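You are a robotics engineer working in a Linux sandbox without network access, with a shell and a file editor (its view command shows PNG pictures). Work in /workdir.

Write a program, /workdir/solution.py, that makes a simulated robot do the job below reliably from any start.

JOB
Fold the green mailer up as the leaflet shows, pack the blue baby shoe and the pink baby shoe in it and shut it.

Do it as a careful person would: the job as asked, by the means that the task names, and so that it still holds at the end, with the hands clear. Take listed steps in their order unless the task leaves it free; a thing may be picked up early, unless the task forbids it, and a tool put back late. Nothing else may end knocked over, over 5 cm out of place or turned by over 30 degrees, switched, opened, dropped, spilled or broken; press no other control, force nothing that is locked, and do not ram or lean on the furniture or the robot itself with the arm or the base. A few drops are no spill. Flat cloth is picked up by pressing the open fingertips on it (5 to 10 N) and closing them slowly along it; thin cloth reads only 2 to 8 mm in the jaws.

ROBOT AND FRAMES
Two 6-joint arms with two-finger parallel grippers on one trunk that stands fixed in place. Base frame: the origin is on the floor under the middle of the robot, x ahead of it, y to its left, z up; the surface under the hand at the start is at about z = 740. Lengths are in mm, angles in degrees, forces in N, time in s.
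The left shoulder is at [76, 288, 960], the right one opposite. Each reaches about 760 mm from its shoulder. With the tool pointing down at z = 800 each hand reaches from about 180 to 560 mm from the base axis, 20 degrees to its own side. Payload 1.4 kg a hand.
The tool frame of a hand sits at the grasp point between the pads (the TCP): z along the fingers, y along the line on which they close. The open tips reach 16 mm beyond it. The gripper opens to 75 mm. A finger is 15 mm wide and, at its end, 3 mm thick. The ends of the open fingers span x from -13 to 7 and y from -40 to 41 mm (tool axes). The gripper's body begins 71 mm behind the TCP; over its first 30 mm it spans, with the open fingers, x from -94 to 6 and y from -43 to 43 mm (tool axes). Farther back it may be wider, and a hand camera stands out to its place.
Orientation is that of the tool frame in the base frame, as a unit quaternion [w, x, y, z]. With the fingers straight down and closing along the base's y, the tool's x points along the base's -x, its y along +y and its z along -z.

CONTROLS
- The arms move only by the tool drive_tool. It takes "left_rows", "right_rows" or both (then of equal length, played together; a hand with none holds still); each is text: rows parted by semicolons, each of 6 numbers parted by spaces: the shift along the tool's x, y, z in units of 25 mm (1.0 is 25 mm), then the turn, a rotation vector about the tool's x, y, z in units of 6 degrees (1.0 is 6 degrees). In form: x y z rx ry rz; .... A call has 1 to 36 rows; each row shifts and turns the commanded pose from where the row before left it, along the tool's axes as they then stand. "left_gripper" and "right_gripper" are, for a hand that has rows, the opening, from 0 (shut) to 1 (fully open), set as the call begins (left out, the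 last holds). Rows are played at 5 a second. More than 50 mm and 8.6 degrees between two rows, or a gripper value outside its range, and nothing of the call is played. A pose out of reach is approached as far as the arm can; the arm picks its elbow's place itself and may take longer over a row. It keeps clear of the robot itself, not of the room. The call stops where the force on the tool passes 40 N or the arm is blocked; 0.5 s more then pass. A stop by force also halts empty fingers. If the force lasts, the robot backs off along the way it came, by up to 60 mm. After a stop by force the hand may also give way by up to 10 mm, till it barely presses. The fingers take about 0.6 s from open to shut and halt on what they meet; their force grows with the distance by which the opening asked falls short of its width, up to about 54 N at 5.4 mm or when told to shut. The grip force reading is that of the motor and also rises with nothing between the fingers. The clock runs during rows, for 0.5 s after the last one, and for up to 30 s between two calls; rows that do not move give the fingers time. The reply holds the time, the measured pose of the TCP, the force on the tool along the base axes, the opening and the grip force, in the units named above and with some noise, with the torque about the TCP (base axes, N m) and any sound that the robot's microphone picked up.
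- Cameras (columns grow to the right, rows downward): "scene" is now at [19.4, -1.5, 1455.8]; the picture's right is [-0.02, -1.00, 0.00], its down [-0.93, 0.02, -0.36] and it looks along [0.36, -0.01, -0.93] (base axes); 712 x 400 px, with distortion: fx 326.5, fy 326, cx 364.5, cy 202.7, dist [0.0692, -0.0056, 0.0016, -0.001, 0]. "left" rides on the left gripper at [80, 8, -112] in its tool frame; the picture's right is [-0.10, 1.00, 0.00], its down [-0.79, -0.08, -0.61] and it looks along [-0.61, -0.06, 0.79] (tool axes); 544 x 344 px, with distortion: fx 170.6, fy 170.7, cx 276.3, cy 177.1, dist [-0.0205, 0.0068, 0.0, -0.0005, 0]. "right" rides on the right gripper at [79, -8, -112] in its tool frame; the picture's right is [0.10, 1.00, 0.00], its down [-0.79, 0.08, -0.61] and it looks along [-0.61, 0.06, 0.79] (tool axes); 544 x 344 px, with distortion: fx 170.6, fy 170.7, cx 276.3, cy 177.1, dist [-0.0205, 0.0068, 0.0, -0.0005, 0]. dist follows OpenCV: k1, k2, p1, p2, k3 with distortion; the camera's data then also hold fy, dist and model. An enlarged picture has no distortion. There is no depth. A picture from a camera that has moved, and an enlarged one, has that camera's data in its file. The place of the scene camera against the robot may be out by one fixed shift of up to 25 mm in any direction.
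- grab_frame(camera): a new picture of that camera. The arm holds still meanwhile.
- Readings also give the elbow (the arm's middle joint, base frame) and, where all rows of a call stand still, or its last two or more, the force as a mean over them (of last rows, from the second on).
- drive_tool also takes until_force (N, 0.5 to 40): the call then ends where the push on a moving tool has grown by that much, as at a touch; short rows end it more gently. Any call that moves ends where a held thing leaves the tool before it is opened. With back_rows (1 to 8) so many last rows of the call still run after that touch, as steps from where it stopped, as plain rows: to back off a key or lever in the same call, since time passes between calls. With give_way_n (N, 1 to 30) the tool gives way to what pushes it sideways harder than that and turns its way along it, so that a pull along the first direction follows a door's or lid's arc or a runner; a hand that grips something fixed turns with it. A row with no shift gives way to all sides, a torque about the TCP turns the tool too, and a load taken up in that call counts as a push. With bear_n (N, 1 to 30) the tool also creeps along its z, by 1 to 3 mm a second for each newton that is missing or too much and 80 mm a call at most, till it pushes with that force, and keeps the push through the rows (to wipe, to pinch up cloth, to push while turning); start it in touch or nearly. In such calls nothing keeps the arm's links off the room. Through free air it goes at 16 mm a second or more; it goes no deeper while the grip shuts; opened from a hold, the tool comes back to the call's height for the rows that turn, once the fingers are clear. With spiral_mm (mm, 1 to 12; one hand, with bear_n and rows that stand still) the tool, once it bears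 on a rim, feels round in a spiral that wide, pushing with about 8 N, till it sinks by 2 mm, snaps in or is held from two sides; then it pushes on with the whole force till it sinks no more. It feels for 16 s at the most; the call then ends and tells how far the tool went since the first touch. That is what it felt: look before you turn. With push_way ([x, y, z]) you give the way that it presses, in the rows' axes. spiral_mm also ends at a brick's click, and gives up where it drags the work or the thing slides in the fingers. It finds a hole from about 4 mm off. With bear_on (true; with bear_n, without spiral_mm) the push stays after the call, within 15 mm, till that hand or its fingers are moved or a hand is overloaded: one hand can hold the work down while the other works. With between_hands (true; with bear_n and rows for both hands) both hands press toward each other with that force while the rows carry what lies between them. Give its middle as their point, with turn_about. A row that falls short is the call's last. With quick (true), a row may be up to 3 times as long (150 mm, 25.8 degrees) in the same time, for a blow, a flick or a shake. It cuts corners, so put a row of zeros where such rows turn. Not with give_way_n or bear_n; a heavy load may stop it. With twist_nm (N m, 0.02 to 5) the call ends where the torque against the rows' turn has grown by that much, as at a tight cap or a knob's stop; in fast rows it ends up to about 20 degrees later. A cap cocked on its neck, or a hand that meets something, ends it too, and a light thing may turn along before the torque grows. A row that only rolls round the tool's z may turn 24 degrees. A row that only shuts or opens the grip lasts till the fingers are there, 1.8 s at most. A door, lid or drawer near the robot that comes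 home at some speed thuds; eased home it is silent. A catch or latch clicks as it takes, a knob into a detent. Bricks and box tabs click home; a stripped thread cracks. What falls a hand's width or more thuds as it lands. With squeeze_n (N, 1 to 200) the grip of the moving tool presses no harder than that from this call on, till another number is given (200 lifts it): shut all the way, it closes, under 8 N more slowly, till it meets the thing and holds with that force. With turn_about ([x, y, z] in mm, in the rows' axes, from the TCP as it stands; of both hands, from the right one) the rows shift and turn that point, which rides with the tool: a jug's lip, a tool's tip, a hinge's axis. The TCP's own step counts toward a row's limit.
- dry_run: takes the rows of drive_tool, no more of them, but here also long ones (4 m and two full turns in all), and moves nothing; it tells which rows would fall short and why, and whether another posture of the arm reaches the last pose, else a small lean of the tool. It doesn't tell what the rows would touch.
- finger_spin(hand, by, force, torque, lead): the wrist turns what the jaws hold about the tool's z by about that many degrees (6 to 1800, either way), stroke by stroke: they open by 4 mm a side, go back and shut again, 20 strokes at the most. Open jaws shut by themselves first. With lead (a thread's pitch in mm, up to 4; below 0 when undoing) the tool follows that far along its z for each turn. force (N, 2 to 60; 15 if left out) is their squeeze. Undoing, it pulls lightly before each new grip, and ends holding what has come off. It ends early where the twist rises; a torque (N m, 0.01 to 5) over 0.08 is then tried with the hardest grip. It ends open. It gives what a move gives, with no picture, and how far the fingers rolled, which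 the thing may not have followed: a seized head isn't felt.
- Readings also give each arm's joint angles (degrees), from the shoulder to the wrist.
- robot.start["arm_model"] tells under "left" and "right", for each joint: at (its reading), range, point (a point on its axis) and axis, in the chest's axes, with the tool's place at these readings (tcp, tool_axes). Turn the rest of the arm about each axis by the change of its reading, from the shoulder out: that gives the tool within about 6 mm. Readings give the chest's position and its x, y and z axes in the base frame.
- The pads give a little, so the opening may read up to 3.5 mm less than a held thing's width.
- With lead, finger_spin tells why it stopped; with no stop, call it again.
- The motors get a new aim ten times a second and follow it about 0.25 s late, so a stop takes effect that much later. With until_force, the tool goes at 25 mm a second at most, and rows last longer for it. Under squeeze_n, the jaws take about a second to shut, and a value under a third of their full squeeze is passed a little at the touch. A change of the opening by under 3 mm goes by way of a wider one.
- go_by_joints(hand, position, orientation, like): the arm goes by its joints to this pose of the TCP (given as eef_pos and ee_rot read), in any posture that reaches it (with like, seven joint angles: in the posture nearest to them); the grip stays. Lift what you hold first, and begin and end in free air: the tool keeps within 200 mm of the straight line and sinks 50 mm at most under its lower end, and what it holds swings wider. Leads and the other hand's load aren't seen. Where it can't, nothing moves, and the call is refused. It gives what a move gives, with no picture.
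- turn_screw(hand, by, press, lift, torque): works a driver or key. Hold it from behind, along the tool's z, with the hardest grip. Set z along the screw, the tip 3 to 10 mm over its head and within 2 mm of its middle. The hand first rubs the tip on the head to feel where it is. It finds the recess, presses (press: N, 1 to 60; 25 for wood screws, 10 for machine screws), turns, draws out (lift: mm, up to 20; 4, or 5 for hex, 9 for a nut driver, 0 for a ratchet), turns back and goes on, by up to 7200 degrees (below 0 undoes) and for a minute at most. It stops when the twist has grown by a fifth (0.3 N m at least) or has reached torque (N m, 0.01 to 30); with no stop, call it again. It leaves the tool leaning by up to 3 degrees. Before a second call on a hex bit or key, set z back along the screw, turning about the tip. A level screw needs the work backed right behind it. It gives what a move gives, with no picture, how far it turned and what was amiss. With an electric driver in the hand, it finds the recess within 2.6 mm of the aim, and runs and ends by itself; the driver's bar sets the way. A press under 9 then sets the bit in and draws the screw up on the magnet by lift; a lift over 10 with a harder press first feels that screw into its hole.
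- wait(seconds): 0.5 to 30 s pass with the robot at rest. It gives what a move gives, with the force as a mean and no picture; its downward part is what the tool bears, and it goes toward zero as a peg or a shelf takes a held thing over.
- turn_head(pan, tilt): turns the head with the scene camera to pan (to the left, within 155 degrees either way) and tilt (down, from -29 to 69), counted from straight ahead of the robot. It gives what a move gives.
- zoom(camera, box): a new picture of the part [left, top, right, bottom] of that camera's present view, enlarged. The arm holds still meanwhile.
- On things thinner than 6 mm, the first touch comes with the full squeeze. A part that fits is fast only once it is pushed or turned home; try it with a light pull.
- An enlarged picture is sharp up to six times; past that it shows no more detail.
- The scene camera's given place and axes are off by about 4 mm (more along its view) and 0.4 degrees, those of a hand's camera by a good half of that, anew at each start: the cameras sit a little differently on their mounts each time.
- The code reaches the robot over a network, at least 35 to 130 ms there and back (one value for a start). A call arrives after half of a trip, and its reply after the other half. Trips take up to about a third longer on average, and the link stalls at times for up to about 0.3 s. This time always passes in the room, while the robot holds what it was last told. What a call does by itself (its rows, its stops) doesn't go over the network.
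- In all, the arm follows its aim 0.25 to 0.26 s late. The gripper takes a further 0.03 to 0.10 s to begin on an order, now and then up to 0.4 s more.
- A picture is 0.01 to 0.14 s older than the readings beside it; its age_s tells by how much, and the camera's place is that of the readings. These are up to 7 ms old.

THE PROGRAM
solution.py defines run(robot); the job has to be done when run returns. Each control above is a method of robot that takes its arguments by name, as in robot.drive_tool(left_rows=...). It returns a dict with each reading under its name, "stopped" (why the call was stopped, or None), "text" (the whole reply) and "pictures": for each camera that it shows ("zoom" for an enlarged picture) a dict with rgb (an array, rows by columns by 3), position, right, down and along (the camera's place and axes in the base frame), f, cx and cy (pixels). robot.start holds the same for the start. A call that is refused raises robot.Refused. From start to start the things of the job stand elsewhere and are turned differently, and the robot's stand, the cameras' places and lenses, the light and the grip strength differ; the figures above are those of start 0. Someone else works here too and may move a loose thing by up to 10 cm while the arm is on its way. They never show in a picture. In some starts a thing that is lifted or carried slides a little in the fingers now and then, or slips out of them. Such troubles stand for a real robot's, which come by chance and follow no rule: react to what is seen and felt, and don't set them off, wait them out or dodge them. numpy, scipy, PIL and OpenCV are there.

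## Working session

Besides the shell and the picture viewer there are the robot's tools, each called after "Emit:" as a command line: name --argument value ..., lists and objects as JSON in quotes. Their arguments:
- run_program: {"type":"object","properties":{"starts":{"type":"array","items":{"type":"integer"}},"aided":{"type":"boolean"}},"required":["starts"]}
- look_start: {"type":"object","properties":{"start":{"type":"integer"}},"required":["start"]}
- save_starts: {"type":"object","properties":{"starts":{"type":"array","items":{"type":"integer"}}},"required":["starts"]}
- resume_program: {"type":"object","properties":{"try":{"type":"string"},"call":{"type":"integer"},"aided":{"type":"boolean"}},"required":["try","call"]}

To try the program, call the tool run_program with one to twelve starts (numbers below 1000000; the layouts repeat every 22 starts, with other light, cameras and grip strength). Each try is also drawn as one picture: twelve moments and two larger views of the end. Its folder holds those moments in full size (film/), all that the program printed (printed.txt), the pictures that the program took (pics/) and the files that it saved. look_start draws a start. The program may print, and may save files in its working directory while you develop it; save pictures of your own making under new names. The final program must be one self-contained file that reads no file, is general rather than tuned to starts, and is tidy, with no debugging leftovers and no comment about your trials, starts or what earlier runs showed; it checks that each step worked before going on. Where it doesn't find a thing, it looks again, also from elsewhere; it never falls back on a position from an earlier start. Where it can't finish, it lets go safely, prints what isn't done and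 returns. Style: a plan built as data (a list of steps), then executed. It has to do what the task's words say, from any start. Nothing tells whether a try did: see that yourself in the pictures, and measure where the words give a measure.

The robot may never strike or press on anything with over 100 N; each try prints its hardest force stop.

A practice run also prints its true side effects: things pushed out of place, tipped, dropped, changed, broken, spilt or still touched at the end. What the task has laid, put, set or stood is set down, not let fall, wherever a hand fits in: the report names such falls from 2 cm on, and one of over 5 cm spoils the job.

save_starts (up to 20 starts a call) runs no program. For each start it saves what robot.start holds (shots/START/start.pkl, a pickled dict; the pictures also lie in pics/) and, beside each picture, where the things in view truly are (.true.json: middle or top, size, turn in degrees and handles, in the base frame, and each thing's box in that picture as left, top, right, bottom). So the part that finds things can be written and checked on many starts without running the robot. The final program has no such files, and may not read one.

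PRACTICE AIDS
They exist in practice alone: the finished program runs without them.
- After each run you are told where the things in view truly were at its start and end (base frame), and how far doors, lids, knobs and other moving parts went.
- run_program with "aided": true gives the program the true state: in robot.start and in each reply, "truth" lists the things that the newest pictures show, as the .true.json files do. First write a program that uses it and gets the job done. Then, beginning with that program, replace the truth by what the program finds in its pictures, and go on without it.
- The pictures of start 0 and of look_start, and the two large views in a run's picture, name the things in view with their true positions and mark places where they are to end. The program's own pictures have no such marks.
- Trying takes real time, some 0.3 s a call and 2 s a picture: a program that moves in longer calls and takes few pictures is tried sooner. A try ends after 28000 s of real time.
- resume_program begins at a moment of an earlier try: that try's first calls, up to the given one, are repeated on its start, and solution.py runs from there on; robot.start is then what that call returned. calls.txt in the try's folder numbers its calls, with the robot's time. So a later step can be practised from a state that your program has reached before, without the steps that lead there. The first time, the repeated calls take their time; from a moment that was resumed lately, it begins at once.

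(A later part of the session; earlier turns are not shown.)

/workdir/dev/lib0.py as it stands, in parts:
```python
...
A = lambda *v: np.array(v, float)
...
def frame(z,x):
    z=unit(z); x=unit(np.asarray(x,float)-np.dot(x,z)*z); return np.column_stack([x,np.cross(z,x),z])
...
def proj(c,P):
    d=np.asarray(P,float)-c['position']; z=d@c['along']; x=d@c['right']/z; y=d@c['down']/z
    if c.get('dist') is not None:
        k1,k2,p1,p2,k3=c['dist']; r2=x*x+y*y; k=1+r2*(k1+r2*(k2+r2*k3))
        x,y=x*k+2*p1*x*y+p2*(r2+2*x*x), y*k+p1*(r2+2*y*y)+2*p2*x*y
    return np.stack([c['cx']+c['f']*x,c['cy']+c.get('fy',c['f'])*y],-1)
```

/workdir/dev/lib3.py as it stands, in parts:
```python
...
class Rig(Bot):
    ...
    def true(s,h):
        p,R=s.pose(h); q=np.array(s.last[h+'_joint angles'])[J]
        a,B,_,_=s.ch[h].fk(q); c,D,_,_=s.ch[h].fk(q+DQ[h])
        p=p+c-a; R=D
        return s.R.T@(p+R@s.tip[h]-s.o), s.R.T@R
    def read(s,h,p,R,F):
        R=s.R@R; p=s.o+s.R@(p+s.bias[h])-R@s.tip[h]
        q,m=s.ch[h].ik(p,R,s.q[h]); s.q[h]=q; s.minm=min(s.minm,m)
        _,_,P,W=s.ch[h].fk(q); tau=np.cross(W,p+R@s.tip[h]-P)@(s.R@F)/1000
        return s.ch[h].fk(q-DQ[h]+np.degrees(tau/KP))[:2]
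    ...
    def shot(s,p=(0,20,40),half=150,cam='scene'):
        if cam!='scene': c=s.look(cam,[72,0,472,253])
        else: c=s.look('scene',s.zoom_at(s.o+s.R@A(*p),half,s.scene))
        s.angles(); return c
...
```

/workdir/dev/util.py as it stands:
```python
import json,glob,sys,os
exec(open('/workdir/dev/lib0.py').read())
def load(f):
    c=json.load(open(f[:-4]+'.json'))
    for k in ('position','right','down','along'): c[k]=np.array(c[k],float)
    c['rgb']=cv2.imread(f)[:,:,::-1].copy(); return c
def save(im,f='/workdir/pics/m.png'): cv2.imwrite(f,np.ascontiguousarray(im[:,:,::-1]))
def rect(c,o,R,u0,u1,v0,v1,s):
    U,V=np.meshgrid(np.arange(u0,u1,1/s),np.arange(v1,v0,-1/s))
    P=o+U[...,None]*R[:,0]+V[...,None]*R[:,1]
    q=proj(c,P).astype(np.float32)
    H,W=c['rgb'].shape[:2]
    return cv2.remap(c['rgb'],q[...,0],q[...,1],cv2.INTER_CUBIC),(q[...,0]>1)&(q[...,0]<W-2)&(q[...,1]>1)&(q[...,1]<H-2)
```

View /workdir/pics/m.png

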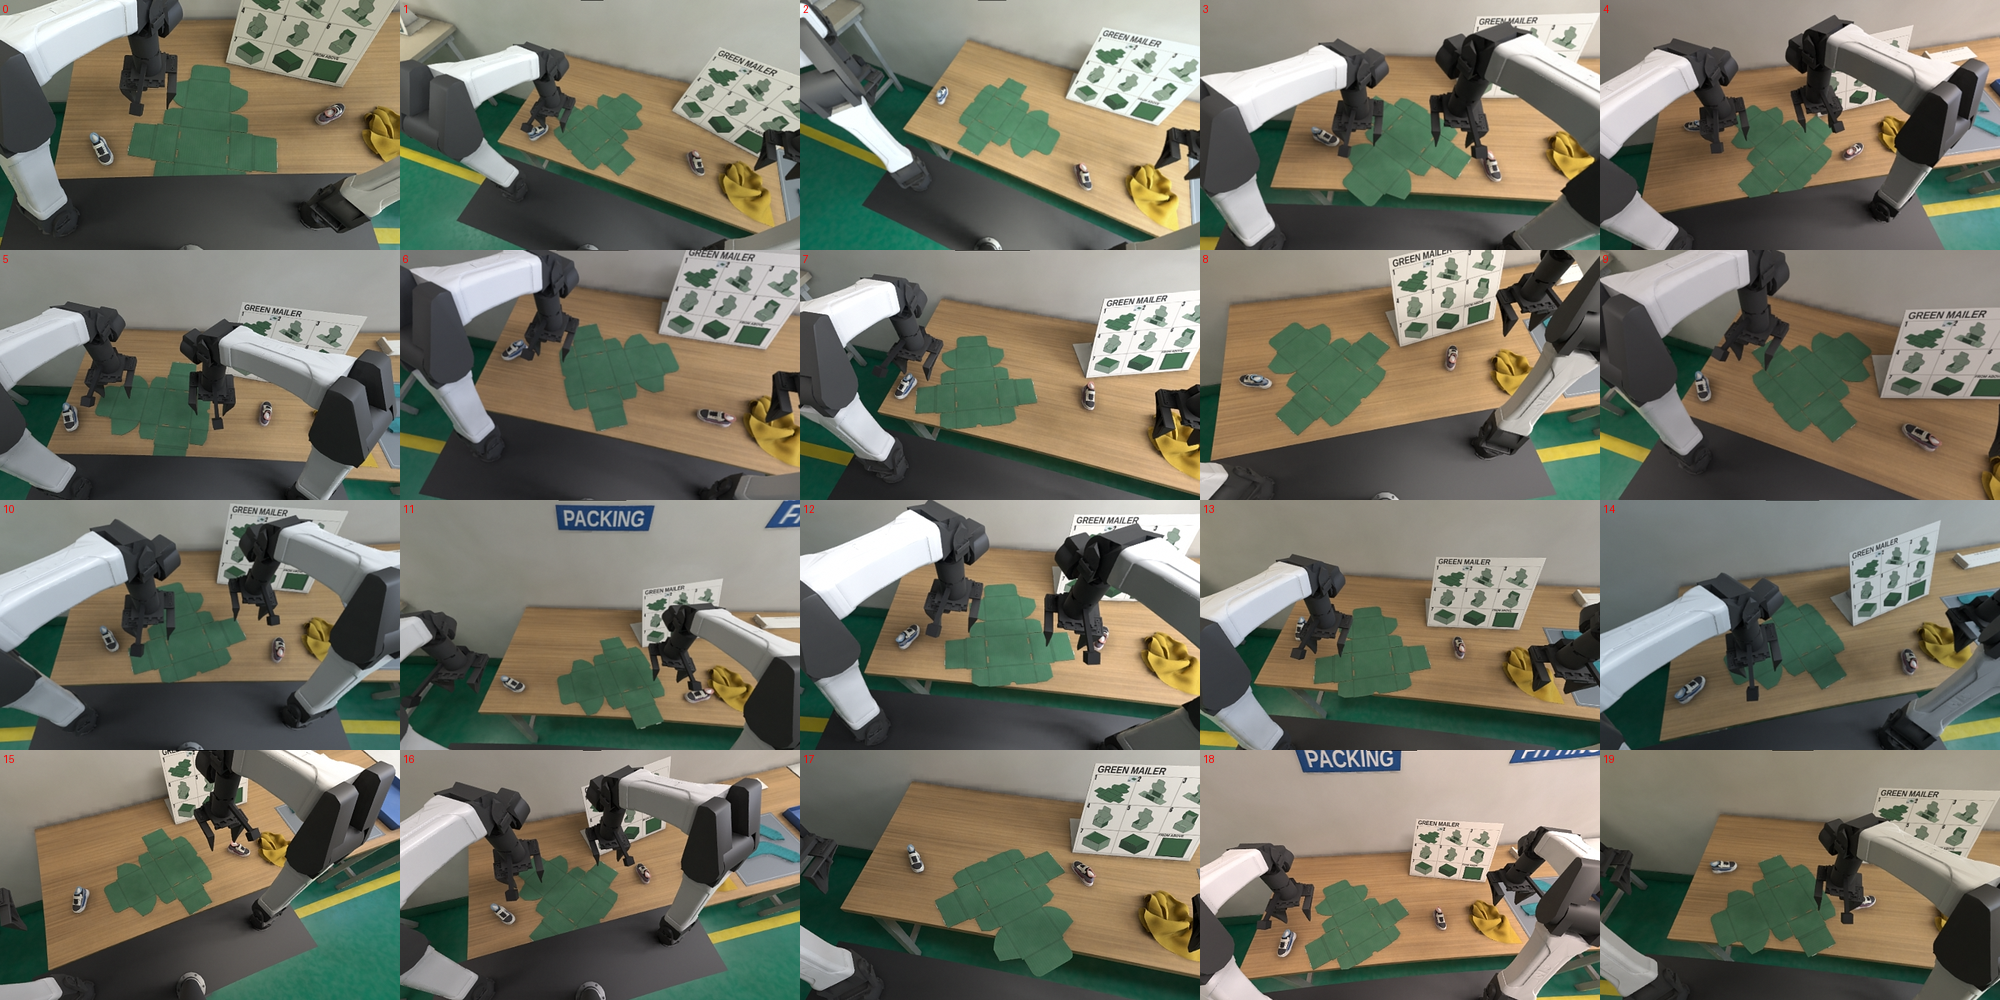

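```bash
cd /workdir
cat > dev/p0.py <<'E'
"""Folds the green mailer, packs both baby shoes in it and shuts it."""
from collections import namedtuple

import cv2
import numpy as np
from scipy import ndimage
from scipy.optimize import least_squares
from scipy.spatial.transform import Rotation

TABLE_Z = 740.0
U, V, Z = np.eye(3)


class Failed(Exception):
    """A step did not reach its goal."""


# ---------------------------------------------------------------- geometry

def vec(*values):
    return np.array(values, float)


def unit(v):
    return np.asarray(v, float) / np.linalg.norm(v)


def sin(deg):
    return np.sin(np.radians(deg))


def cos(deg):
    return np.cos(np.radians(deg))


def wrap(deg):
    return (deg + 180) % 360 - 180


def turn(axis, deg):
    x, y, z = unit(axis)
    k = np.array([[0, -z, y], [z, 0, -x], [-y, x, 0]])
    return np.eye(3) + sin(deg) * k + (1 - cos(deg)) * k @ k


def rotvec(matrix):
    return Rotation.from_matrix(matrix).as_rotvec()


def rotmat(vector):
    return Rotation.from_rotvec(vector).as_matrix()


def grip_axes(along, camera):
    """Tool axes with the fingers pointing `along` and the hand's camera on the side `camera`."""
    z = unit(along)
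    x = unit(camera - np.dot(camera, z) * z)
    return np.column_stack([x, np.cross(z, x), z])


def tool(lean, toward, camera):
    """Tool axes: the fingers lean from straight down toward one azimuth, the camera stands toward another."""
    return turn([sin(toward), -cos(toward), 0], lean) @ grip_axes(-Z, vec(cos(camera), sin(camera), 0))


def steps(first, last, pitch):
    return np.linspace(first, last, int(np.ceil(abs(last - first) / pitch)) + 1)

E
cat > dev/p2.py <<'E'

# ---------------------------------------------------------------- arms

JOINTS = [0, 1, 3, 4, 5, 6]
JOINT_STIFFNESS = vec(200, 200, 200, 28, 13, 8)  # N m per radian
JOINT_OFFSETS = {"left": vec(0.87, 1.4, -1.6, 1.7, 3.12, -0.85), "right": vec(0.37, -0.6, 1.45, -1.82, 0.72, 2.95)}
FULL_OPENING = 75.0
SHUT_TIP = vec(-1, 0, 16)

# A point of a path: where the working point of the hand is, the tool's axes and the force that it bears with.
Way = namedtuple("Way", "at axes force", defaults=(None, np.zeros(3)))


class Chain:
    """The kinematics of one arm, in the base frame."""

    def __init__(self, model, chest):
        self.zero = np.array(model["at"], float)[JOINTS]
        self.limits = np.array(model["range"], float)[JOINTS]
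        self.points = np.array(model["point"], float)[JOINTS] + chest
        self.axes = np.array(model["axis"], float)[JOINTS]
        self.axes /= np.linalg.norm(self.axes, axis=1)[:, None]
        self.tcp = np.array(model["tcp"], float) + chest
        self.tool = Rotation.from_matrix(np.array(model["tool_axes"], float).T).as_matrix()

    def forward(self, q):
        rot, shift, points, axes = np.eye(3), np.zeros(3), [], []
        for angle, axis, point in zip(q - self.zero, self.axes, self.points):
            points.append(rot @ point + shift)
            axes.append(rot @ axis)
            step = turn(axis, angle)
            shift = shift + rot @ (point - step @ point)
            rot = rot @ step
        return rot @ self.tcp + shift, rot @ self.tool, np.array(points), np.array(axes)

    def inverse(self, at, axes, q):
        """The joint angles of a pose, and how many degrees they stay inside their limits."""
        for _ in range(40):
            tcp, rot, points, joint_axes = self.forward(q)
            miss = np.r_[at - tcp, 150 * rotvec(axes @ rot.T)]
            if np.abs(miss).max() < 0.05:
                break
            jac = np.r_[np.cross(joint_axes, tcp - points).T, 150 * joint_axes.T]
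            change = np.degrees(np.linalg.solve(jac.T @ jac + 25 * np.eye(6), jac.T @ miss))
            q = q + change * min(1, 20 / np.abs(change).max())
            q[2] = max(q[2], -10)
        if np.abs(miss).max() > 1:
            return q, -99.0
        return q, min((q - self.limits[:, 0]).min(), (self.limits[:, 1] - q).min())

E
cat > dev/t1.py <<'E'
import pickle
exec(open('/workdir/dev/p0.py').read()); exec(open('/workdir/dev/p2.py').read())
np.set_printoptions(precision=0, suppress=True, linewidth=200)
S=pickle.load(open('/workdir/shots/12/start.pkl','rb'))
ch=Chain(S['arm_model']['right'],vec(*S['chest position']))
print(ch.limits.T); q0=vec(*S['right_joint angles'])[JOINTS]; p,R,P,W=ch.forward(q0); print(P, p, (P-p)@R)
def m(at,R,x0,y0,tip=SHUT_TIP):
    B=turn(Z,-90); p=vec(x0,y0,740)+B@vec(*at)-B@R@tip; best=-99,None
    for j6 in (-60,60):
        q,mm=ch.inverse(p,B@R,np.r_[q0[:5],j6])
        if mm>best[0] or best[1] is None: best=mm,q
    return best
def show(name,at,R):
    print('%-26s'%name,*['%4d'%m(at,R,x0,y0)[0] for x0 in (360,390,420) for y0 in (-50,0,50)],m(at,R,390,0)[1])
if __name__=='__main__':
  show('pry inner',(228,0,0),tool(15,180,-90))
  for l in (25,30,40): show('under inner %d'%l,(245,0,8),tool(l,180,-90))
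  show('raise inner',(88,-35,135),tool(10,180,-90))
  show('pry wing edge',(128,200,0),tool(15,180,-90))
  show('pry wing edge l2',(128,200,0),tool(25,127,-90))
  show('pry wing curve',(115,178,0),tool(15,143,-127))
  show('pry wing curve20',(115,178,0),tool(22,143,-127))
  for a in (0,45,90,115): show('wing lift %d'%a,(128,63.7+135*cos(a),135*sin(a)),tool(45,180,-90))
  for a in (0,45,90,115): show('wing lift b %d'%a,(128,63.7+135*cos(a),135*sin(a)),tool(45,160,-110))
  show('pry front',(40,-125,0),tool(12,90,0))
  show('push front',(40,-40,50),tool(15,90,0))
  show('holder',(50,-30,0),tool(45,180,0))
  show('holder',(50,-30,0),tool(30,180,-90))
  for l in (40,55): 
    for at in ((135,75,40),(85,15,40),(62,22,40)): show('back ear %d'%l,at,tool(l,180,0))
  for at in ((135,-75,40),(85,-15,40),(62,-22,40)): show('front ear',at,tool(40,180,0))
  for at in ((135,75,150),(77,15,150),(60,20,150)): show('wing push',at,tool(55,180,0))
  for f in (0,45,90,120):
    Q=turn(U,f); show('tuck pinch %d'%f,vec(55,63.7,196)+Q@vec(0,0,35),Q@grip_axes(vec(-cos(30),0,-sin(30)),Z))
  for f in (0,45,90,120):
    Q=turn(U,f); show('tuck pinch- %d'%f,vec(55,63.7,196)+Q@vec(0,0,35),Q@grip_axes(vec(-cos(30),0,-sin(30)),-Z))
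  show('tuck top',(0,63.7,235),tool(0,90,0))
  show('tuck behind',(0,70,250),tool(0,90,0))
E
python3 dev/t1.py
```

```text
[[-148.  -88.    2.  -88.    2. -118.]
 [ 173.  118.  175.   88.  178.  118.]]
[[  60. -300.  919.]
 [  78. -291.  960.]
 [ 110. -275. 1222.]
 [ 335. -163. 1238.]
 [ 371. -146. 1164.]
 [ 336. -163. 1129.]] [ 292. -162.  997.] [[ 233. -137.   77.]
 [ 215. -127.   36.]
 [ 183. -110. -226.]
 [ -44.    1. -240.]
 [ -80.   17. -166.]
 [ -44.    0. -131.]]
pry inner                    57   58   60   53   56   57   49   51   52 [  4.  40. 107.  32.  75.   4.]
under inner 25               52   57   58   48   53   57   44   49   52 [ -3.  41. 106.  34.  65.  -4.]
under inner 30               50   56   58   46   52   58   42   48   53 [ -5.  42. 106.  35.  60.  -6.]
under inner 40               44   48   48   40   48   48   36   45   48 [ -9.  47. 103.  38.  51. -12.]
raise inner                  35   35   33   33   32   30   30   29   26 [28. 26. 94. 55. 81. 28.]
pry wing edge               -99  -99  -99  -99  -99  -99  -99  -99  -99 [12. 80. 27. 67. 75. 13.]
pry wing edge l2             62   60   57   56   53   49   43   36   11 [14. 64. 60. 33. 80. 16.]
pry wing curve               47   46   43   39   37   32   16  -99  -99 [13. 70. 48. 51. 80. 51.]
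pry wing curve20             58   58   57   51   51   49   41   40   28 [12. 64. 62. 37. 76. 51.]
wing lift 0                 -99   11   11  -99  -99  -99  -99  -99  -99 [ 4. 86. 26. 62. 45.  7.]
wing lift 45                 20   28   33  -99   13   18  -99  -99  -99 [ 5. 76. 25. 75. 45.  7.]
wing lift 90                 33   41   44   28   36   42   23   30   36 [ 6. 41. 82. 52. 45.  8.]
wing lift 115                42   43   44   39   43   44   35   43   44 [  7.  30. 103.  41.  45.   9.]
wing lift b 0                45   47   50   45   46   46   24   30   29 [ 4. 71. 58. 29. 50. 32.]
wing lift b 45               45   47   50   45   47   50   42   47   50 [ 4. 51. 75. 32. 50. 33.]
wing lift b 90               45   48   51   45   48   51   45   48   50 [  5.  28. 105.  24.  50.  34.]
wing lift b 115              45   45   45   45   48   52   45   48   51 [  6.  18. 122.  15.  51.  35.]
pry front                    42   54   59   45   57   58   50   62   56 [ 61.  34. 117.  23. 100. -29.]
push front                   54   56   49   59   55   48   59   53   46 [ 51.  34. 104.  33. 102. -40.]
holder                       37   40   46   45   48   52   45   48   50 [ 27.  34. 127.  -5.  51. -54.]
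holder                       51   55   61   59   61   62   59   60   62 [ 25.  41. 111.  14.  63.  28.]
back ear 40                  34   43   50   33   42   50   33   41   49 [ 11.  41.  97.  33.  51. -75.]
back ear 40                  46   51   54   45   51   53   43   50   52 [ 21.  32. 113.  18.  53. -64.]
back ear 40                  50   52   55   49   51   54   47   51   53 [ 24.  34. 110.  18.  54. -60.]
back ear 55                  25   33   35   25   33   34   25   33   34 [  6.  43. 100.  29.  35. -80.]
back ear 55                  33   36   39   33   35   38   33   35   37 [ 15.  34. 119.   7.  38. -65.]
back ear 55                  34   37   41   34   36   40   34   36   39 [ 18.  35. 117.   4.  39. -61.]
front ear                    28   28   31   35   35   38   36   43   45 [ 18.  15. 139.  11.  52. -67.]
front ear                    43   45   50   46   51   54   45   51   53 [ 23.  27. 122.  14.  54. -62.]
front ear                    42   45   51   50   52   55   49   52   54 [ 27.  27. 122.  11.  55. -57.]
wing push                    25   33   35   25   33   34   23   33   34 [  6.  32.  91.  49.  35. -80.]
wing push                    33   36   40   33   36   39   33   35   38 [ 16.  19. 111.  29.  38. -64.]
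wing push                    34   37   41   34   36   40   34   36   39 [ 18.  20. 109.  26.  39. -60.]
tuck pinch 0                 23    8   -4   23    9   -2   23   10    0 [  9.  28.  98.  38.  31. 108.]
tuck pinch 45                23   14    7   24   15    8   24   16    9 [ 11.  16. 131. -23.  39. 103.]
tuck pinch 90                -6   -4   -2    0    0    2    4    5    7 [ 12.  34. 144. -88.  42.  90.]
tuck pinch 120              -47  -39  -32  -40  -33  -27  -34  -27  -22 [  12.   54.  135. -122.   41.   81.]
tuck pinch- 0                29   31   35   29   31   34   28   30   33 [ 15.  24.  88.  44.  33. -61.]
tuck pinch- 45               30   32   36   37   38   42   36   43   49 [ 21.   0. 136. -18.  47. -69.]
tuck pinch- 90              -20  -15   -9  -13   -9   -5   -7   -4    0 [ 25.  31. 157. -98.  55. -90.]
tuck pinch- 120             -45  -53  -44  -43  -46  -38  -42  -40  -33 [  23.   64.  142. -134.   51. -105.]
tuck top                    -99  -99  -99  -99  -99  -99  -99  -99  -99 [ 41.  61.  12. 102.  90. -49.]
tuck behind                 -99  -99  -99  -99  -99  -99  -99  -99  -99 [ 41.  60.  12. 103.  90. -50.]
```

```bash
cd /workdir; cat > dev/t2.py <<'E'
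exec(open('/workdir/dev/util.py').read())
# colour statistics per start
for n in range(0,20,1):
    c=load(f'/workdir/shots/{n}/pics/000_scene.png'); T={t['name']:t for t in json.load(open(f'/workdir/shots/{n}/pics/000_scene.true.json'))['things']}
    m=T['green mailer']; L=np.log(cv2.GaussianBlur(c['rgb'].astype(np.float32),(0,0),1)+4); a=L[...,1]-L[...,0]; b=L[...,1]-L[...,2]
    w=(a<-.08)&(b>.15)&(b<.6); aw,bw,lw=[np.median(x[w]) for x in (a,b,L[...,1])]
    R=rot([0,0,1],m['yaw']); P=A(*m['centre'])+np.array([[u,v,0] for u in range(-70,71,10) for v in range(-120,300,10)])@R.T
    q=proj(c,P).astype(int); q=q[(q[:,1]<400)&(q[:,1]>=0)]; s=lambda x:x[q[:,1],q[:,0]]
    k=s(a)-aw>.3
    f=(a-aw>1.0)
    print(n,'wood %.2f %.2f %.2f'%(aw,bw,lw),'card',np.round([np.percentile((s(x)-y)[k],[5,50,95]) for x,y in ((a,aw),(b,bw),(L[...,1],lw))],2).tolist(),'floor',np.round([np.percentile((x-y)[f],[5,50,95]) for x,y in ((a,aw),(b,bw))],2).tolist() if f.any() else '',c['position'])
E
python3 dev/t2.py
```

```text
0 wood -0.18 0.34 4.79 card [[0.59, 0.63, 0.66], [-0.08, -0.06, -0.04], [-0.2, -0.12, -0.08]] floor [[1.04, 1.34, 1.8], [-0.15, -0.07, -0.02]] [  19.4   -1.5 1455.8]
1 wood -0.18 0.34 4.90 card [[0.59, 0.63, 0.65], [-0.08, -0.07, -0.06], [-0.2, -0.15, -0.12]] floor [[1.03, 1.24, 1.52], [-0.12, -0.07, -0.02]] [  24.8   25.2 1462.9]
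2 wood -0.16 0.32 5.15 card [[0.54, 0.61, 0.63], [-0.05, -0.04, -0.03], [-0.26, -0.2, -0.15]] floor [[1.1, 1.48, 1.99], [-0.13, -0.1, -0.08]] [  18.2   28.4 1459. ]
3 wood -0.21 0.33 5.00 card [[0.57, 0.61, 0.63], [-0.06, -0.05, -0.03], [-0.31, -0.21, -0.13]] floor [[1.03, 1.22, 1.59], [-0.09, -0.04, -0.0]] [  31.6    3.  1465. ]
4 wood -0.25 0.34 4.74 card [[0.52, 0.62, 0.65], [-0.09, -0.06, -0.05], [-0.25, -0.11, -0.01]] floor [[1.02, 1.33, 1.66], [-0.19, -0.08, -0.03]] [  27.5  -12.  1462.4]
5 wood -0.17 0.30 4.82 card [[0.51, 0.62, 0.65], [-0.08, -0.05, -0.04], [-0.46, -0.3, -0.22]] floor [[1.03, 1.25, 1.68], [-0.13, -0.08, -0.01]] [  33.6    3.1 1466.7]
6 wood -0.20 0.28 4.83 card [[0.6, 0.63, 0.65], [-0.08, -0.07, -0.05], [-0.26, -0.17, -0.11]] floor [[1.03, 1.22, 1.5], [-0.12, -0.07, 0.01]] [  22.3   15.5 1458.9]
7 wood -0.19 0.31 4.98 card [[0.59, 0.62, 0.64], [-0.07, -0.06, -0.04], [-0.3, -0.24, -0.19]] floor [[1.1, 1.45, 1.84], [-0.1, -0.08, -0.04]] [  30.6   19.2 1466.2]
8 wood -0.23 0.36 4.87 card [[0.59, 0.62, 0.65], [-0.08, -0.06, -0.05], [-0.19, -0.14, -0.08]] floor [[1.02, 1.21, 1.59], [-0.16, -0.05, -0.01]] [  21.1  -12.1 1457.7]
9 wood -0.25 0.33 4.68 card [[0.59, 0.64, 0.66], [-0.07, -0.05, -0.04], [-0.32, -0.18, -0.14]] floor [[1.02, 1.17, 1.51], [-0.09, -0.05, 0.03]] [  24.4   25.5 1462.7]
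10 wood -0.17 0.29 4.77 card [[0.43, 0.63, 0.66], [-0.18, -0.06, -0.04], [-0.54, -0.21, -0.16]] floor [[1.02, 1.17, 1.63], [-0.16, -0.09, -0.02]] [  25.6   -0.7 1460. ]
11 wood -0.20 0.33 4.78 card [[0.59, 0.63, 0.66], [-0.08, -0.07, -0.05], [-0.31, -0.25, -0.16]] floor [[1.02, 1.21, 1.67], [-0.14, -0.05, 0.01]] [  48.5    4.6 1483. ]
12 wood -0.18 0.29 5.00 card [[0.59, 0.62, 0.64], [-0.06, -0.05, -0.04], [-0.26, -0.17, -0.1]] floor [[1.06, 1.48, 1.82], [-0.09, -0.06, -0.01]] [  29.     6.8 1463. ]
13 wood -0.22 0.34 4.79 card [[0.59, 0.63, 0.65], [-0.07, -0.06, -0.04], [-0.21, -0.15, -0.1]] floor [[1.02, 1.14, 1.56], [-0.14, -0.04, 0.04]] [  37.7    8.8 1471.1]
14 wood -0.14 0.27 4.69 card [[0.39, 0.64, 0.66], [-0.19, -0.06, -0.05], [-0.56, -0.1, -0.06]] floor [[1.09, 1.44, 1.7], [-0.13, -0.06, -0.03]] [  34.1  -15.  1468.4]
15 wood -0.24 0.36 4.79 card [[0.59, 0.63, 0.65], [-0.08, -0.07, -0.05], [-0.27, -0.21, -0.14]] floor [[1.04, 1.28, 1.65], [-0.23, -0.14, -0.06]] [  14.9  -23.9 1455.7]
16 wood -0.23 0.32 4.74 card [[0.52, 0.61, 0.64], [-0.09, -0.06, -0.04], [-0.4, -0.2, -0.12]] floor [[1.02, 1.18, 1.51], [-0.14, -0.09, 0.01]] [  21.7  -18.  1459. ]
17 wood -0.21 0.34 4.79 card [[0.61, 0.64, 0.66], [-0.09, -0.07, -0.06], [-0.18, -0.12, -0.06]] floor [[1.03, 1.39, 1.8], [-0.11, -0.07, 0.02]] [  32.5   14.8 1467. ]
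18 wood -0.28 0.35 4.92 card [[0.58, 0.61, 0.64], [-0.08, -0.07, -0.05], [-0.21, -0.16, -0.12]] floor [[1.02, 1.2, 1.55], [-0.13, -0.07, -0.02]] [  43.7   -7.4 1477.3]
19 wood -0.21 0.37 4.75 card [[0.53, 0.62, 0.64], [-0.07, -0.05, -0.03], [-0.33, -0.24, -0.18]] floor [[1.02, 1.22, 1.61], [-0.18, -0.05, 0.01]] [  35.     9.1 1468.5]
```

```bash
cd /workdir; cat > dev/p1.py <<'E'

# ---------------------------------------------------------------- the mailer
# Mailer frame: origin under the middle of the base, u to the right, v toward the lid, z up.

CARD = 2.6
Panel = namedtuple("Panel", "parent hinge out outline")


def both_halves(half):
    return half + [(-u, v) for u, v in half[::-1]]


def cut_blank():
    """The panels of the flat blank: each one's parent, a point of its crease, the way out from it and its outline."""
    ear = [(84.2, 67), (139.5, 67), (143.5, 71), (143.5, 118.3), (119, 132), (84.2, 134.3)]
    wing = [(77, 138), (86, 139.5), (97, 144.5), (108, 152), (119, 163), (130, 177), (139.5, 191.5), (139.5, 230),
            (77, 253)]
    panels = {
        "base": (None, (0, 0), V, both_halves([(87.6, -63.7), (87.6, 63.7)])),
        "front": ("base", (0, -63.7), -V, both_halves([(5, -126), (11, -136), (84.2, -136), (84.2, -63.7)])),
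        "back": ("base", (0, 63.7), V, both_halves([(84.2, 63.7), (84.2, 136)])),
        "lid": ("back", (0, 136), V, both_halves([(77, 136), (77, 259)])),
        "tuck": ("lid", (0, 259), V, both_halves([(71.7, 259), (71.7, 303), (70, 311), (66, 318), (59, 323), (50, 325)])),
    }
    for name, side in (("right", 1), ("left", -1)):
        for part, parent, outline in (
                ("front ear", "front", [(u, -v) for u, v in ear[::-1]]),
                ("back ear", "back", ear),
                ("wing", "lid", wing),
                ("outer", "base", [(87.6, -65), (160.6, -65), (160.6, 65), (87.6, 65)]),
                ("top", name + " outer", [(160.6, -61), (166.6, -61), (166.6, 61), (160.6, 61)]),
                ("inner", name + " top", [(166.6, -61), (236.8, -57.5), (236.8, 57.5), (166.6, 61)])):
            panels[f"{name} {part}"] = (parent, (side * outline[0][0], 0), side * U,
                                        [(side * u, v) for u, v in outline[::side]])
    return {name: Panel(parent, vec(*hinge, CARD / 2), out, np.array([(u, v, CARD / 2) for u, v in outline]))
            for name, (parent, hinge, out, outline) in panels.items()}


PANELS = cut_blank()


def inside_outline(outline, points):
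    a, b = outline[:, None, :2], np.roll(outline, -1, 0)[:, None, :2]
    x, y = points[None, :, 0], points[None, :, 1]
    rise = b[..., 1] - a[..., 1] + 1e-9
    crossing = ((a[..., 1] > y) != (b[..., 1] > y)) & (x < a[..., 0] + (y - a[..., 1]) * (b[..., 0] - a[..., 0]) / rise)
    return crossing.sum(0) % 2 == 1


def rim_of(outline, pitch=5):
    """Points along an outline, with its direction there."""
    points, directions = [], []
    for a, b in zip(outline, np.roll(outline, -1, 0)):
        count = int(np.linalg.norm(b - a) / pitch)
        points += [a + (b - a) * (k + 0.5) / count for k in range(count)]
        directions += [unit(b - a)] * count
    return np.array(points), np.array(directions)


RIMS = {name: rim_of(panel.outline) for name, panel in PANELS.items()}


class Mailer:
    """Where the mailer lies (base frame) and how far each crease is folded."""

    def __init__(self, x, y, yaw, folds=None):
        self.x, self.y, self.yaw = x, y, yaw
        self.folds = dict(folds or dict.fromkeys(PANELS, 0.0))

    @property
    def origin(self):
        return vec(self.x, self.y, TABLE_Z)

    @property
    def axes(self):
        return turn(Z, self.yaw)

    def changed(self, shift=(0, 0, 0), **folds):
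        return Mailer(self.x + shift[0], self.y + shift[1], self.yaw + shift[2], {**self.folds, **folds})

    def placements(self):
        """For each panel, the turn and shift that take it from the flat blank to the base frame."""
        placed = {None: (self.axes, self.origin)}
        for name, panel in PANELS.items():
            rot, shift = placed[panel.parent]
            fold = turn(np.cross(panel.out, Z), self.folds[name])
            placed[name] = rot @ fold, shift + rot @ (panel.hinge - fold @ panel.hinge)
        del placed[None]
        return placed

    def hits(self, eye, points):
        """For each point, how far along the line from the eye to it the first panel lies (1 is at the point)."""
        nearest = np.full(len(points), np.inf)
        for name, (rot, shift) in self.placements().items():
            start, rays = (eye - shift) @ rot, (points - eye) @ rot
            share = (CARD / 2 - start[2]) / (rays[:, 2] + 1e-9)
            hit = (share > 0) & inside_outline(PANELS[name].outline, start + share[:, None] * rays)
            nearest = np.where(hit, np.minimum(nearest, share), nearest)
        return nearest

    def rims(self, eye, names=PANELS):
        """Points on the rims of the panels' faces toward the eye, with the way along the rim and the way out of it."""
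        placed, found = self.placements(), []
        for name in names:
            rot, shift = placed[name]
            points, along = RIMS[name]
            face = np.sign(((eye - shift) @ rot)[2] - CARD / 2) * CARD / 2 * Z
            found.append([(points + face) @ rot.T + shift, along @ rot.T, np.cross(along, Z) @ rot.T])
        return [np.vstack(column) for column in zip(*found)]

    def silhouette(self, eye):
        points, along, out = self.rims(eye)
        free = np.isinf(self.hits(eye, points + 2.5 * out)) & np.isinf(self.hits(eye, points + 6 * out))
        return points[free], along[free], out[free]

E
cat >> dev/p2.py <<'E'

class Arm:
    """One arm. Its paths are given in its own view of the mailer frame, where u counts toward its own side."""

    def __init__(self, start, name):
        self.name, self.side = name, 1 if name == "right" else -1
        self.mirror = np.diag([self.side, 1, 1.0])
        self.tool_mirror = np.diag([1, self.side, 1.0])
        self.chain = Chain(start["arm_model"][name], vec(*start["chest position"]))
        self.offsets = JOINT_OFFSETS[name]
        self.mount = np.zeros(6)
        self.tip = SHUT_TIP
        self.read(start)
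        self.start_over()

    def read(self, reply):
        w, x, y, z = reply[self.name + "_ee_rot"]
        self.reading = vec(*reply[self.name + "_eef_pos"]), Rotation.from_quat([x, y, z, w]).as_matrix()
        self.angles = vec(*reply[self.name + "_joint angles"])[JOINTS]
        self.force = vec(*reply[self.name + "_wrist_force"])
        self.opening = float(reply[self.name + "_gripper_width"])

    def start_over(self):
        """Takes the measured pose for the commanded one."""
        self.told, self.told_angles, self.bias = self.reading, self.angles, np.zeros(3)
        self.aim = Way(*self.actual())

    def corrected(self, reading, offsets):
        """The true pose of the tool for a pose that the motors read."""
        q, _ = self.chain.inverse(*reading, self.angles)
        return self.chain.forward(q + offsets)[:2]

    def actual(self):
        tcp, axes = self.corrected(self.reading, self.offsets)
        return tcp + axes @ self.tip, axes

    def work_with(self, tip):
        """Makes another point of the hand the one that paths move."""
        tip = self.tool_mirror @ tip
        self.aim = self.aim._replace(at=self.aim.at + self.aim.axes @ (tip - self.tip))
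        self.tip = tip

    def rows_to(self, way):
        """The rows that take the hand to a way point (base frame), allowing for the joints' offsets and give."""
        at = way.at + self.bias
        q, margin = self.chain.inverse(at - way.axes @ self.tip, way.axes, self.told_angles)
        _, _, points, axes = self.chain.forward(q)
        torques = np.cross(axes, at - points) @ way.force / 1000
        goal, goal_axes = self.chain.forward(q - self.offsets + np.degrees(torques / JOINT_STIFFNESS))[:2]
        if margin < 0:
            raise Failed(f"the {self.name} hand cannot reach {np.round(way.at)}")
        at, axes = self.told
        self.told, self.told_angles = (goal, goal_axes), q
        return np.r_[axes.T @ (goal - at) / 25, np.degrees(rotvec(axes.T @ goal_axes)) / 6]


class Hands:
    """Moves the two arms along paths given in the mailer frame."""

    def __init__(self, robot):
        self.robot = robot
        self.left, self.right = Arm(robot.start, "left"), Arm(robot.start, "right")
        self.both = self.left, self.right
        self.frame = Mailer(390, 0, -90)
        self.heard = ""

    def other(self, arm):
        return self.left if arm is self.right else self.right

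    def to_base(self, arm, way, axes):
        way = way if isinstance(way, Way) else Way(way)
        rot = self.frame.axes @ arm.mirror
        axes = axes if way.axes is None else rot @ way.axes @ arm.tool_mirror
        return Way(self.frame.origin + rot @ np.asarray(way.at, float), axes, rot @ np.asarray(way.force, float))

    def own(self, arm, point):
        return arm.mirror @ self.frame.axes.T @ (point - self.frame.origin)

    def where(self, arm):
        return self.own(arm, arm.actual()[0])

    def aimed(self, arm):
        return self.own(arm, arm.aim.at)

    def felt(self, arm):
        return arm.mirror @ self.frame.axes.T @ arm.force

    def move(self, arm, *path, opening=None, **how):
        self.move_together({arm: path}, {} if opening is None else {arm: opening}, **how)

    def move_together(self, paths, openings=None, **how):
        aims = {}
        for arm, path in paths.items():
            aims[arm] = [arm.aim]
            for way in path:
                aims[arm].append(self.to_base(arm, way, aims[arm][-1].axes))
        self.follow(aims, openings, **how)

    def follow(self, aims, openings=None, pace=30, rest=0, **extra):
        """Plays way points (base frame) at so many mm a row, all arms in step, then `rest` still rows."""
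        ways = {arm: [] for arm in aims}
        for k in range(1, max(map(len, aims.values()))):
            legs = {arm: (aim[min(k, len(aim)) - 1], aim[min(k, len(aim) - 1)]) for arm, aim in aims.items()}
            count = 1 + int(max(max(np.linalg.norm(b.at - a.at) / pace, np.linalg.norm(b.force - a.force) / 3,
                                    np.degrees(np.linalg.norm(rotvec(a.axes.T @ b.axes))) / 7) for a, b in legs.values()))
            for arm, (a, b) in legs.items():
                swing = rotvec(a.axes.T @ b.axes)
                ways[arm] += [Way(a.at + t * (b.at - a.at), a.axes @ rotmat(t * swing), a.force + t * (b.force - a.force))
                              for t in np.arange(1, count + 1) / count]
        before = {arm: (arm.told, arm.told_angles) for arm in aims}
        try:
            rows = {arm: [arm.rows_to(way) for way in ways[arm]] + [np.zeros(6)] * rest for arm in aims}
        except Failed:
            for arm in aims:
                arm.told, arm.told_angles = before[arm]
            raise
        for arm in aims:
            arm.aim = aims[arm][-1]
        extra.update({arm.name + "_gripper": width / FULL_OPENING for arm, width in (openings or {}).items()})
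        for k in range(0, max(map(len, rows.values())), 36):
            self.drive({arm: part[k:k + 36] for arm, part in rows.items()}, extra)

    def drive(self, rows, extra):
        texts = {arm.name + "_rows": ";".join(" ".join(f"{x:.4f}" for x in row) for row in part)
                 for arm, part in rows.items()}
        reply = self.robot.drive_tool(**texts, **extra)
        self.take(reply)
        short = [line for line in reply["text"].splitlines() if "out of reach" in line]
        if reply["stopped"] or short:
            for arm in rows:
                arm.start_over()
            raise Failed(f"a move was cut short ({reply['stopped'] or short[0]})")

    def take(self, reply):
        for arm in self.both:
            arm.read(reply)
        self.heard += "".join(line for line in reply["text"].splitlines() if "sound" in line or "heard" in line)

    def settle(self, *arms, within=0.8, tries=3):
        """Works off what the joints' friction leaves between the aim and the hand."""
        for _ in range(tries):
            misses = {arm: arm.actual()[0] - arm.aim.at for arm in arms}
            if max(np.abs(miss).max() for miss in misses.values()) < within:
                break
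            for arm, miss in misses.items():
                arm.bias = np.clip(arm.bias - 0.9 * miss, -15, 15)
            self.follow({arm: [arm.aim] * 2 for arm in arms}, rest=1)

    def travel(self, arm, *path, **how):
        """A move through free air, which needs none of the last pose's corrections."""
        arm.bias = np.zeros(3)
        self.move(arm, *path, **how)

    def touch(self, arm, at, press=5):
        """Sets the hand down near a point; returns the height at which it reads as just touching."""
        self.move(arm, at + 7 * Z, pace=15, rest=2)
        self.settle(arm, within=1.2, tries=2)
        for depth in (3, 6, 9):
            self.move(arm, at - depth * Z, Way(at - depth * Z, None, (3 - press) * Z), pace=5, rest=2)
            if arm.force[2] > 3.5:
                break
        return self.where(arm)[2] + (arm.force[2] - 2) / 7.5

E
cat > dev/p3.py <<'E'

# ---------------------------------------------------------------- pictures

CARD_TINT = vec(0.63, -0.06)  # log(green / red) and log(green / blue) of the card, less those of the table


class Picture:
    """A picture with its camera's place (base frame)."""

    def __init__(self, shot, wood=None):
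        self.rgb = shot["rgb"].astype(np.float32)
        self.eye = vec(*shot["position"])
        self.axes = Rotation.from_matrix(np.array([shot["right"], shot["down"], shot["along"]], float).T).as_matrix()
        self.focal = vec(shot["f"], shot.get("fy") or shot["f"])
        self.centre = vec(shot["cx"], shot["cy"])
        self.dist = np.zeros(5) if shot.get("dist") is None else vec(*shot["dist"])
        self.size = vec(*self.rgb.shape[1::-1])
        self.logs = np.log(cv2.GaussianBlur(self.rgb, (0, 0), 0.8) + 4)
        tint = self.logs[..., [1]] - self.logs[..., [0, 2]]
        woody = (tint[..., 0] < -0.08) & (tint[..., 1] > 0.15) & (tint[..., 1] < 0.6)
        self.wood = np.median(tint[woody], 0) if woody.mean() > 0.05 else vec(-0.2, 0.32) if wood is None else wood
        self.tint = (tint - self.wood).astype(np.float32)
        self.green = cv2.GaussianBlur(self.rgb[..., 1] - float(np.exp(self.wood[0])) * self.rgb[..., 0], (0, 0), 0.6)

    def project(self, points):
        local = (points - self.eye) @ self.axes
        depth = np.maximum(local[..., 2], 1e-3)
        x, y = np.clip(local[..., 0] / depth, -2.5, 2.5), np.clip(local[..., 1] / depth, -2.5, 2.5)
        k1, k2, p1, p2, k3 = self.dist
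        r2 = x * x + y * y
        k = 1 + r2 * (k1 + r2 * (k2 + r2 * k3))
        bent = [x * k + 2 * p1 * x * y + p2 * (r2 + 2 * x * x), y * k + p1 * (r2 + 2 * y * y) + 2 * p2 * x * y]
        return self.centre + self.focal * np.stack(bent, -1)

    def shows(self, pixels, margin=2):
        return ((pixels > margin) & (pixels < self.size - 1 - margin)).all(-1)

    def sample(self, image, pixels):
        flat = pixels.reshape(-1, 2)
        padded = np.pad(flat, ((0, -len(flat) % 1024), (0, 0))).reshape(-1, 1024, 2).astype(np.float32)
        values = cv2.remap(image, padded, None, cv2.INTER_LINEAR, borderMode=cv2.BORDER_REPLICATE)
        return values.reshape(-1, *image.shape[2:])[:len(flat)].reshape(*pixels.shape[:-1], *image.shape[2:])

    def across(self, points, along, out):
        """Where rim points show, the direction across the rim in the picture, and the pixels that a mm makes there."""
        pixels = self.project(points)
        tangent = self.project(points + along) - pixels
        normal = tangent[:, ::-1] * [1, -1] / (np.linalg.norm(tangent, axis=1)[:, None] + 1e-9)
        normal *= np.where(((self.project(points + out) - pixels) * normal).sum(1) < 0, -1, 1)[:, None]
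        return pixels, normal, self.focal[0] / np.maximum((points - self.eye) @ self.axes[:, 2], 1)

    def card_edges(self, points, along, out, reach):
        """Seeks, across each rim point and up to `reach` mm off, where card ends and table begins."""
        pixels, normal, scale = self.across(points, along, out)
        span = max(3, int(reach * np.median(scale))) + 3
        offsets = np.arange(-span, span + 0.1, 0.5)
        probes = pixels[:, None] + normal[:, None] * offsets[:, None]
        green, tint = self.sample(self.green, probes), self.sample(self.tint, probes)
        edge = is_card(tint[:, :-12]) & is_table(tint[:, 12:]) & self.shows(probes[:, :-12]) & self.shows(probes[:, 12:])
        first = ((green[:, 4:-8] - green[:, 8:-4] + 1) * edge).argmax(1)
        rows = np.arange(len(points))
        slope = green[rows[:, None], first[:, None] + np.arange(13)]
        level = (slope[:, 0] + slope[:, -1]) / 2
        last = np.clip((slope < level[:, None]).argmax(1), 1, 12)
        high, low = slope[rows, last - 1], slope[rows, last]
        offset = offsets[first] + 0.5 * (last - 1 + np.clip((high - level) / np.maximum(high - low, 1e-6), 0, 1))
        found = edge[rows, first]
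        return points[found], (pixels + normal * offset[:, None])[found], (normal / scale[:, None])[found]


def is_card(tint):
    return (np.abs(tint[..., 0] - CARD_TINT[0]) < 0.2) & (np.abs(tint[..., 1] - CARD_TINT[1]) < 0.13)


def is_table(tint):
    return (np.abs(tint[..., 0]) < 0.11) & (np.abs(tint[..., 1]) < 0.14)


def fit_outline(picture, mailer, freedom, reaches):
    """The small turn and shift (about the mailer's middle) that lay its outline on the one in the picture.

    freedom lists which of the shifts along x, y, z and turns about them may change. Returns the turn, the shift
    and the number of rim points that agree.
    """
    def motion(values):
        full = np.zeros(6)
        full[list(freedom)] = values
        rot = rotmat(full[3:] / 200)
        return rot, mailer.origin + full[:3] - rot @ mailer.origin

    def misses(values):
        rot, shift = motion(values)
        return np.r_[((picture.project(own @ rot.T + shift) - pixels) * normals).sum(1), 0.02 * values]

    points, along, out = mailer.silhouette(picture.eye)
    values = np.zeros(len(freedom))
    for reach in reaches:
        rot, shift = motion(values)
        found, pixels, normals = picture.card_edges(points @ rot.T + shift, along @ rot.T, out @ rot.T, reach)
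        own = (found - shift) @ rot
        values = least_squares(misses, values, loss="cauchy", f_scale=reach / 6).x
    return *motion(values), int((np.abs(misses(values)[:len(own)]) < 1.5).sum())


class TopView:
    """The table as the scene camera shows it, laid out on a grid of the base frame."""
    CELL = 4.0
    XS, YS = np.arange(40, 960, CELL), np.arange(-800, 800, CELL)

    def __init__(self, picture):
        x, y = np.meshgrid(self.XS, self.YS, indexing="ij")
        self.points = np.stack([x, y, np.full_like(x, TABLE_Z)], -1)
        pixels = picture.project(self.points)
        self.seen = picture.shows(pixels)
        self.tint = picture.sample(picture.tint, pixels)
        self.light = picture.sample(picture.logs[..., 1], pixels)
        self.card, self.table = is_card(self.tint) & self.seen, is_table(self.tint) & self.seen

    @classmethod
    def stamp(cls, yaw, half=90):
        """The flat blank, turned, as a mask around the middle cell."""
        mask = np.zeros((2 * half + 1,) * 2, np.uint8)
        for panel in PANELS.values():
            corners = (panel.outline @ turn(Z, yaw).T)[:, 1::-1] / cls.CELL + half
            cv2.fillPoly(mask, [np.round(corners * 16).astype(np.int32)], 1, shift=4)
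        return mask

    @staticmethod
    def overlap(field, stamp):
        return cv2.filter2D(field.astype(np.float32), -1, stamp.astype(np.float32), borderType=cv2.BORDER_CONSTANT)

    def find_blank(self):
        """The pose of the flat blank that covers most card and least table, and the share of it that shows as card."""
        field, best = self.card * 1.0 - self.table, (-np.inf,)
        for yaw in range(-180, 180, 4):
            stamp = self.stamp(yaw)
            scores = self.overlap(field, stamp) / stamp.sum()
            i, j = np.unravel_index(scores.argmax(), scores.shape)
            best = max(best, (scores[i, j], self.XS[i], self.YS[j], yaw))
        return Mailer(*best[1:]), best[0]

E
cat > dev/t2.py <<'E'
import json,time,pickle
for f in ('p0','p1','p2','p3'): exec(open(f'/workdir/dev/{f}.py').read())
np.set_printoptions(precision=1, suppress=True, linewidth=200)
def load(f):
    c=json.load(open(f[:-4]+'.json')); c['rgb']=cv2.imread(f)[:,:,::-1].copy(); return Picture(c)
def save(im,f='/workdir/pics/m.png'): cv2.imwrite(f,np.ascontiguousarray(im[:,:,::-1]))
E
cat > dev/t3.py <<'E'
exec(open('/workdir/dev/t2.py').read())
for n in range(20):
    c=load(f'/workdir/shots/{n}/pics/000_scene.png'); T={t['name']:t for t in json.load(open(f'/workdir/shots/{n}/pics/000_scene.true.json'))['things']}['green mailer']
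    t=time.time(); m,s=TopView(c).find_blank(); R,sh,k=fit_outline(c,m,(0,1,2,5),(15,8,5))
    o=R@m.origin+sh
    print(n,'%.2f'%s,vec(m.x,m.y,m.yaw)-vec(*T['centre'][:2],T['yaw']),o-vec(*T['centre'][:2],740),'%.1f'%wrap(m.yaw+np.degrees(rotvec(R)[2])-T['yaw']),k,'%.1fs'%(time.time()-t))
E
python3 dev/t3.py
```

```text
0 0.86 [ 5.  1. -2.] [ 3.4 -2.9  1. ] -0.2 239 1.1s
1 0.84 [-1.  2.  1.] [ 3.2  2.1 -9.7] 0.0 256 1.0s
2 0.89 [-23.   1.   1.] [-18.6   2.1  -7.6] 0.3 287 1.4s
3 0.81 [-4.  3. -1.] [ 1.1  3.2 -6.9] -0.1 193 1.1s
4 0.86 [-2. -9.  2.] [-1.7 -6.7 -5.6] 0.0 223 1.0s
5 0.80 [ 7. 11.  1.] [ 5.6 10.5 -3.3] 0.4 222 1.0s
6 0.90 [ 5.  6. -1.] [-0.9  6.6 -0.8] 0.6 273 1.0s
7 0.90 [ 9.  1. -2.] [11.8 -0.9 -5.3] -0.2 296 1.1s
8 0.94 [11. 11.  0.] [8.5 8.9 1.7] 0.7 307 1.1s
9 0.92 [-8. -8.  2.] [-14.2  -8.8   9.1] 0.8 286 1.0s
10 0.78 [10. -1.  0.] [11.3 -0.4 -0.7] -0.1 209 1.0s
11 0.93 [ 6.  1. -2.] [6.3 5.5 6. ] -0.0 254 1.2s
12 0.91 [-2.  1.  0.] [-0.4  2.6 -1.3] -0.2 244 1.2s
13 0.87 [-14.   0.   0.] [ -9.   -1.  -11.4] 0.1 221 1.3s
14 0.68 [2. 8. 1.] [-5.   6.1  5.6] 0.1 216 1.0s
15 0.90 [-15.  -4.  -2.] [-9.7 -4.6 -6.1] -0.5 289 1.0s
16 0.83 [ 3. -5.  2.] [-0.4 -1.9  5.5] 0.6 204 1.0s
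17 0.96 [ 6.  8. -1.] [4.2 9.7 2.9] -0.3 256 1.1s
18 0.89 [ 8. -6. -2.] [11.8 -6.8 -7.8] -0.3 282 1.1s
19 0.92 [-3. 16.  0.] [-4.2 14.7  2.7] 0.5 251 1.0s
```

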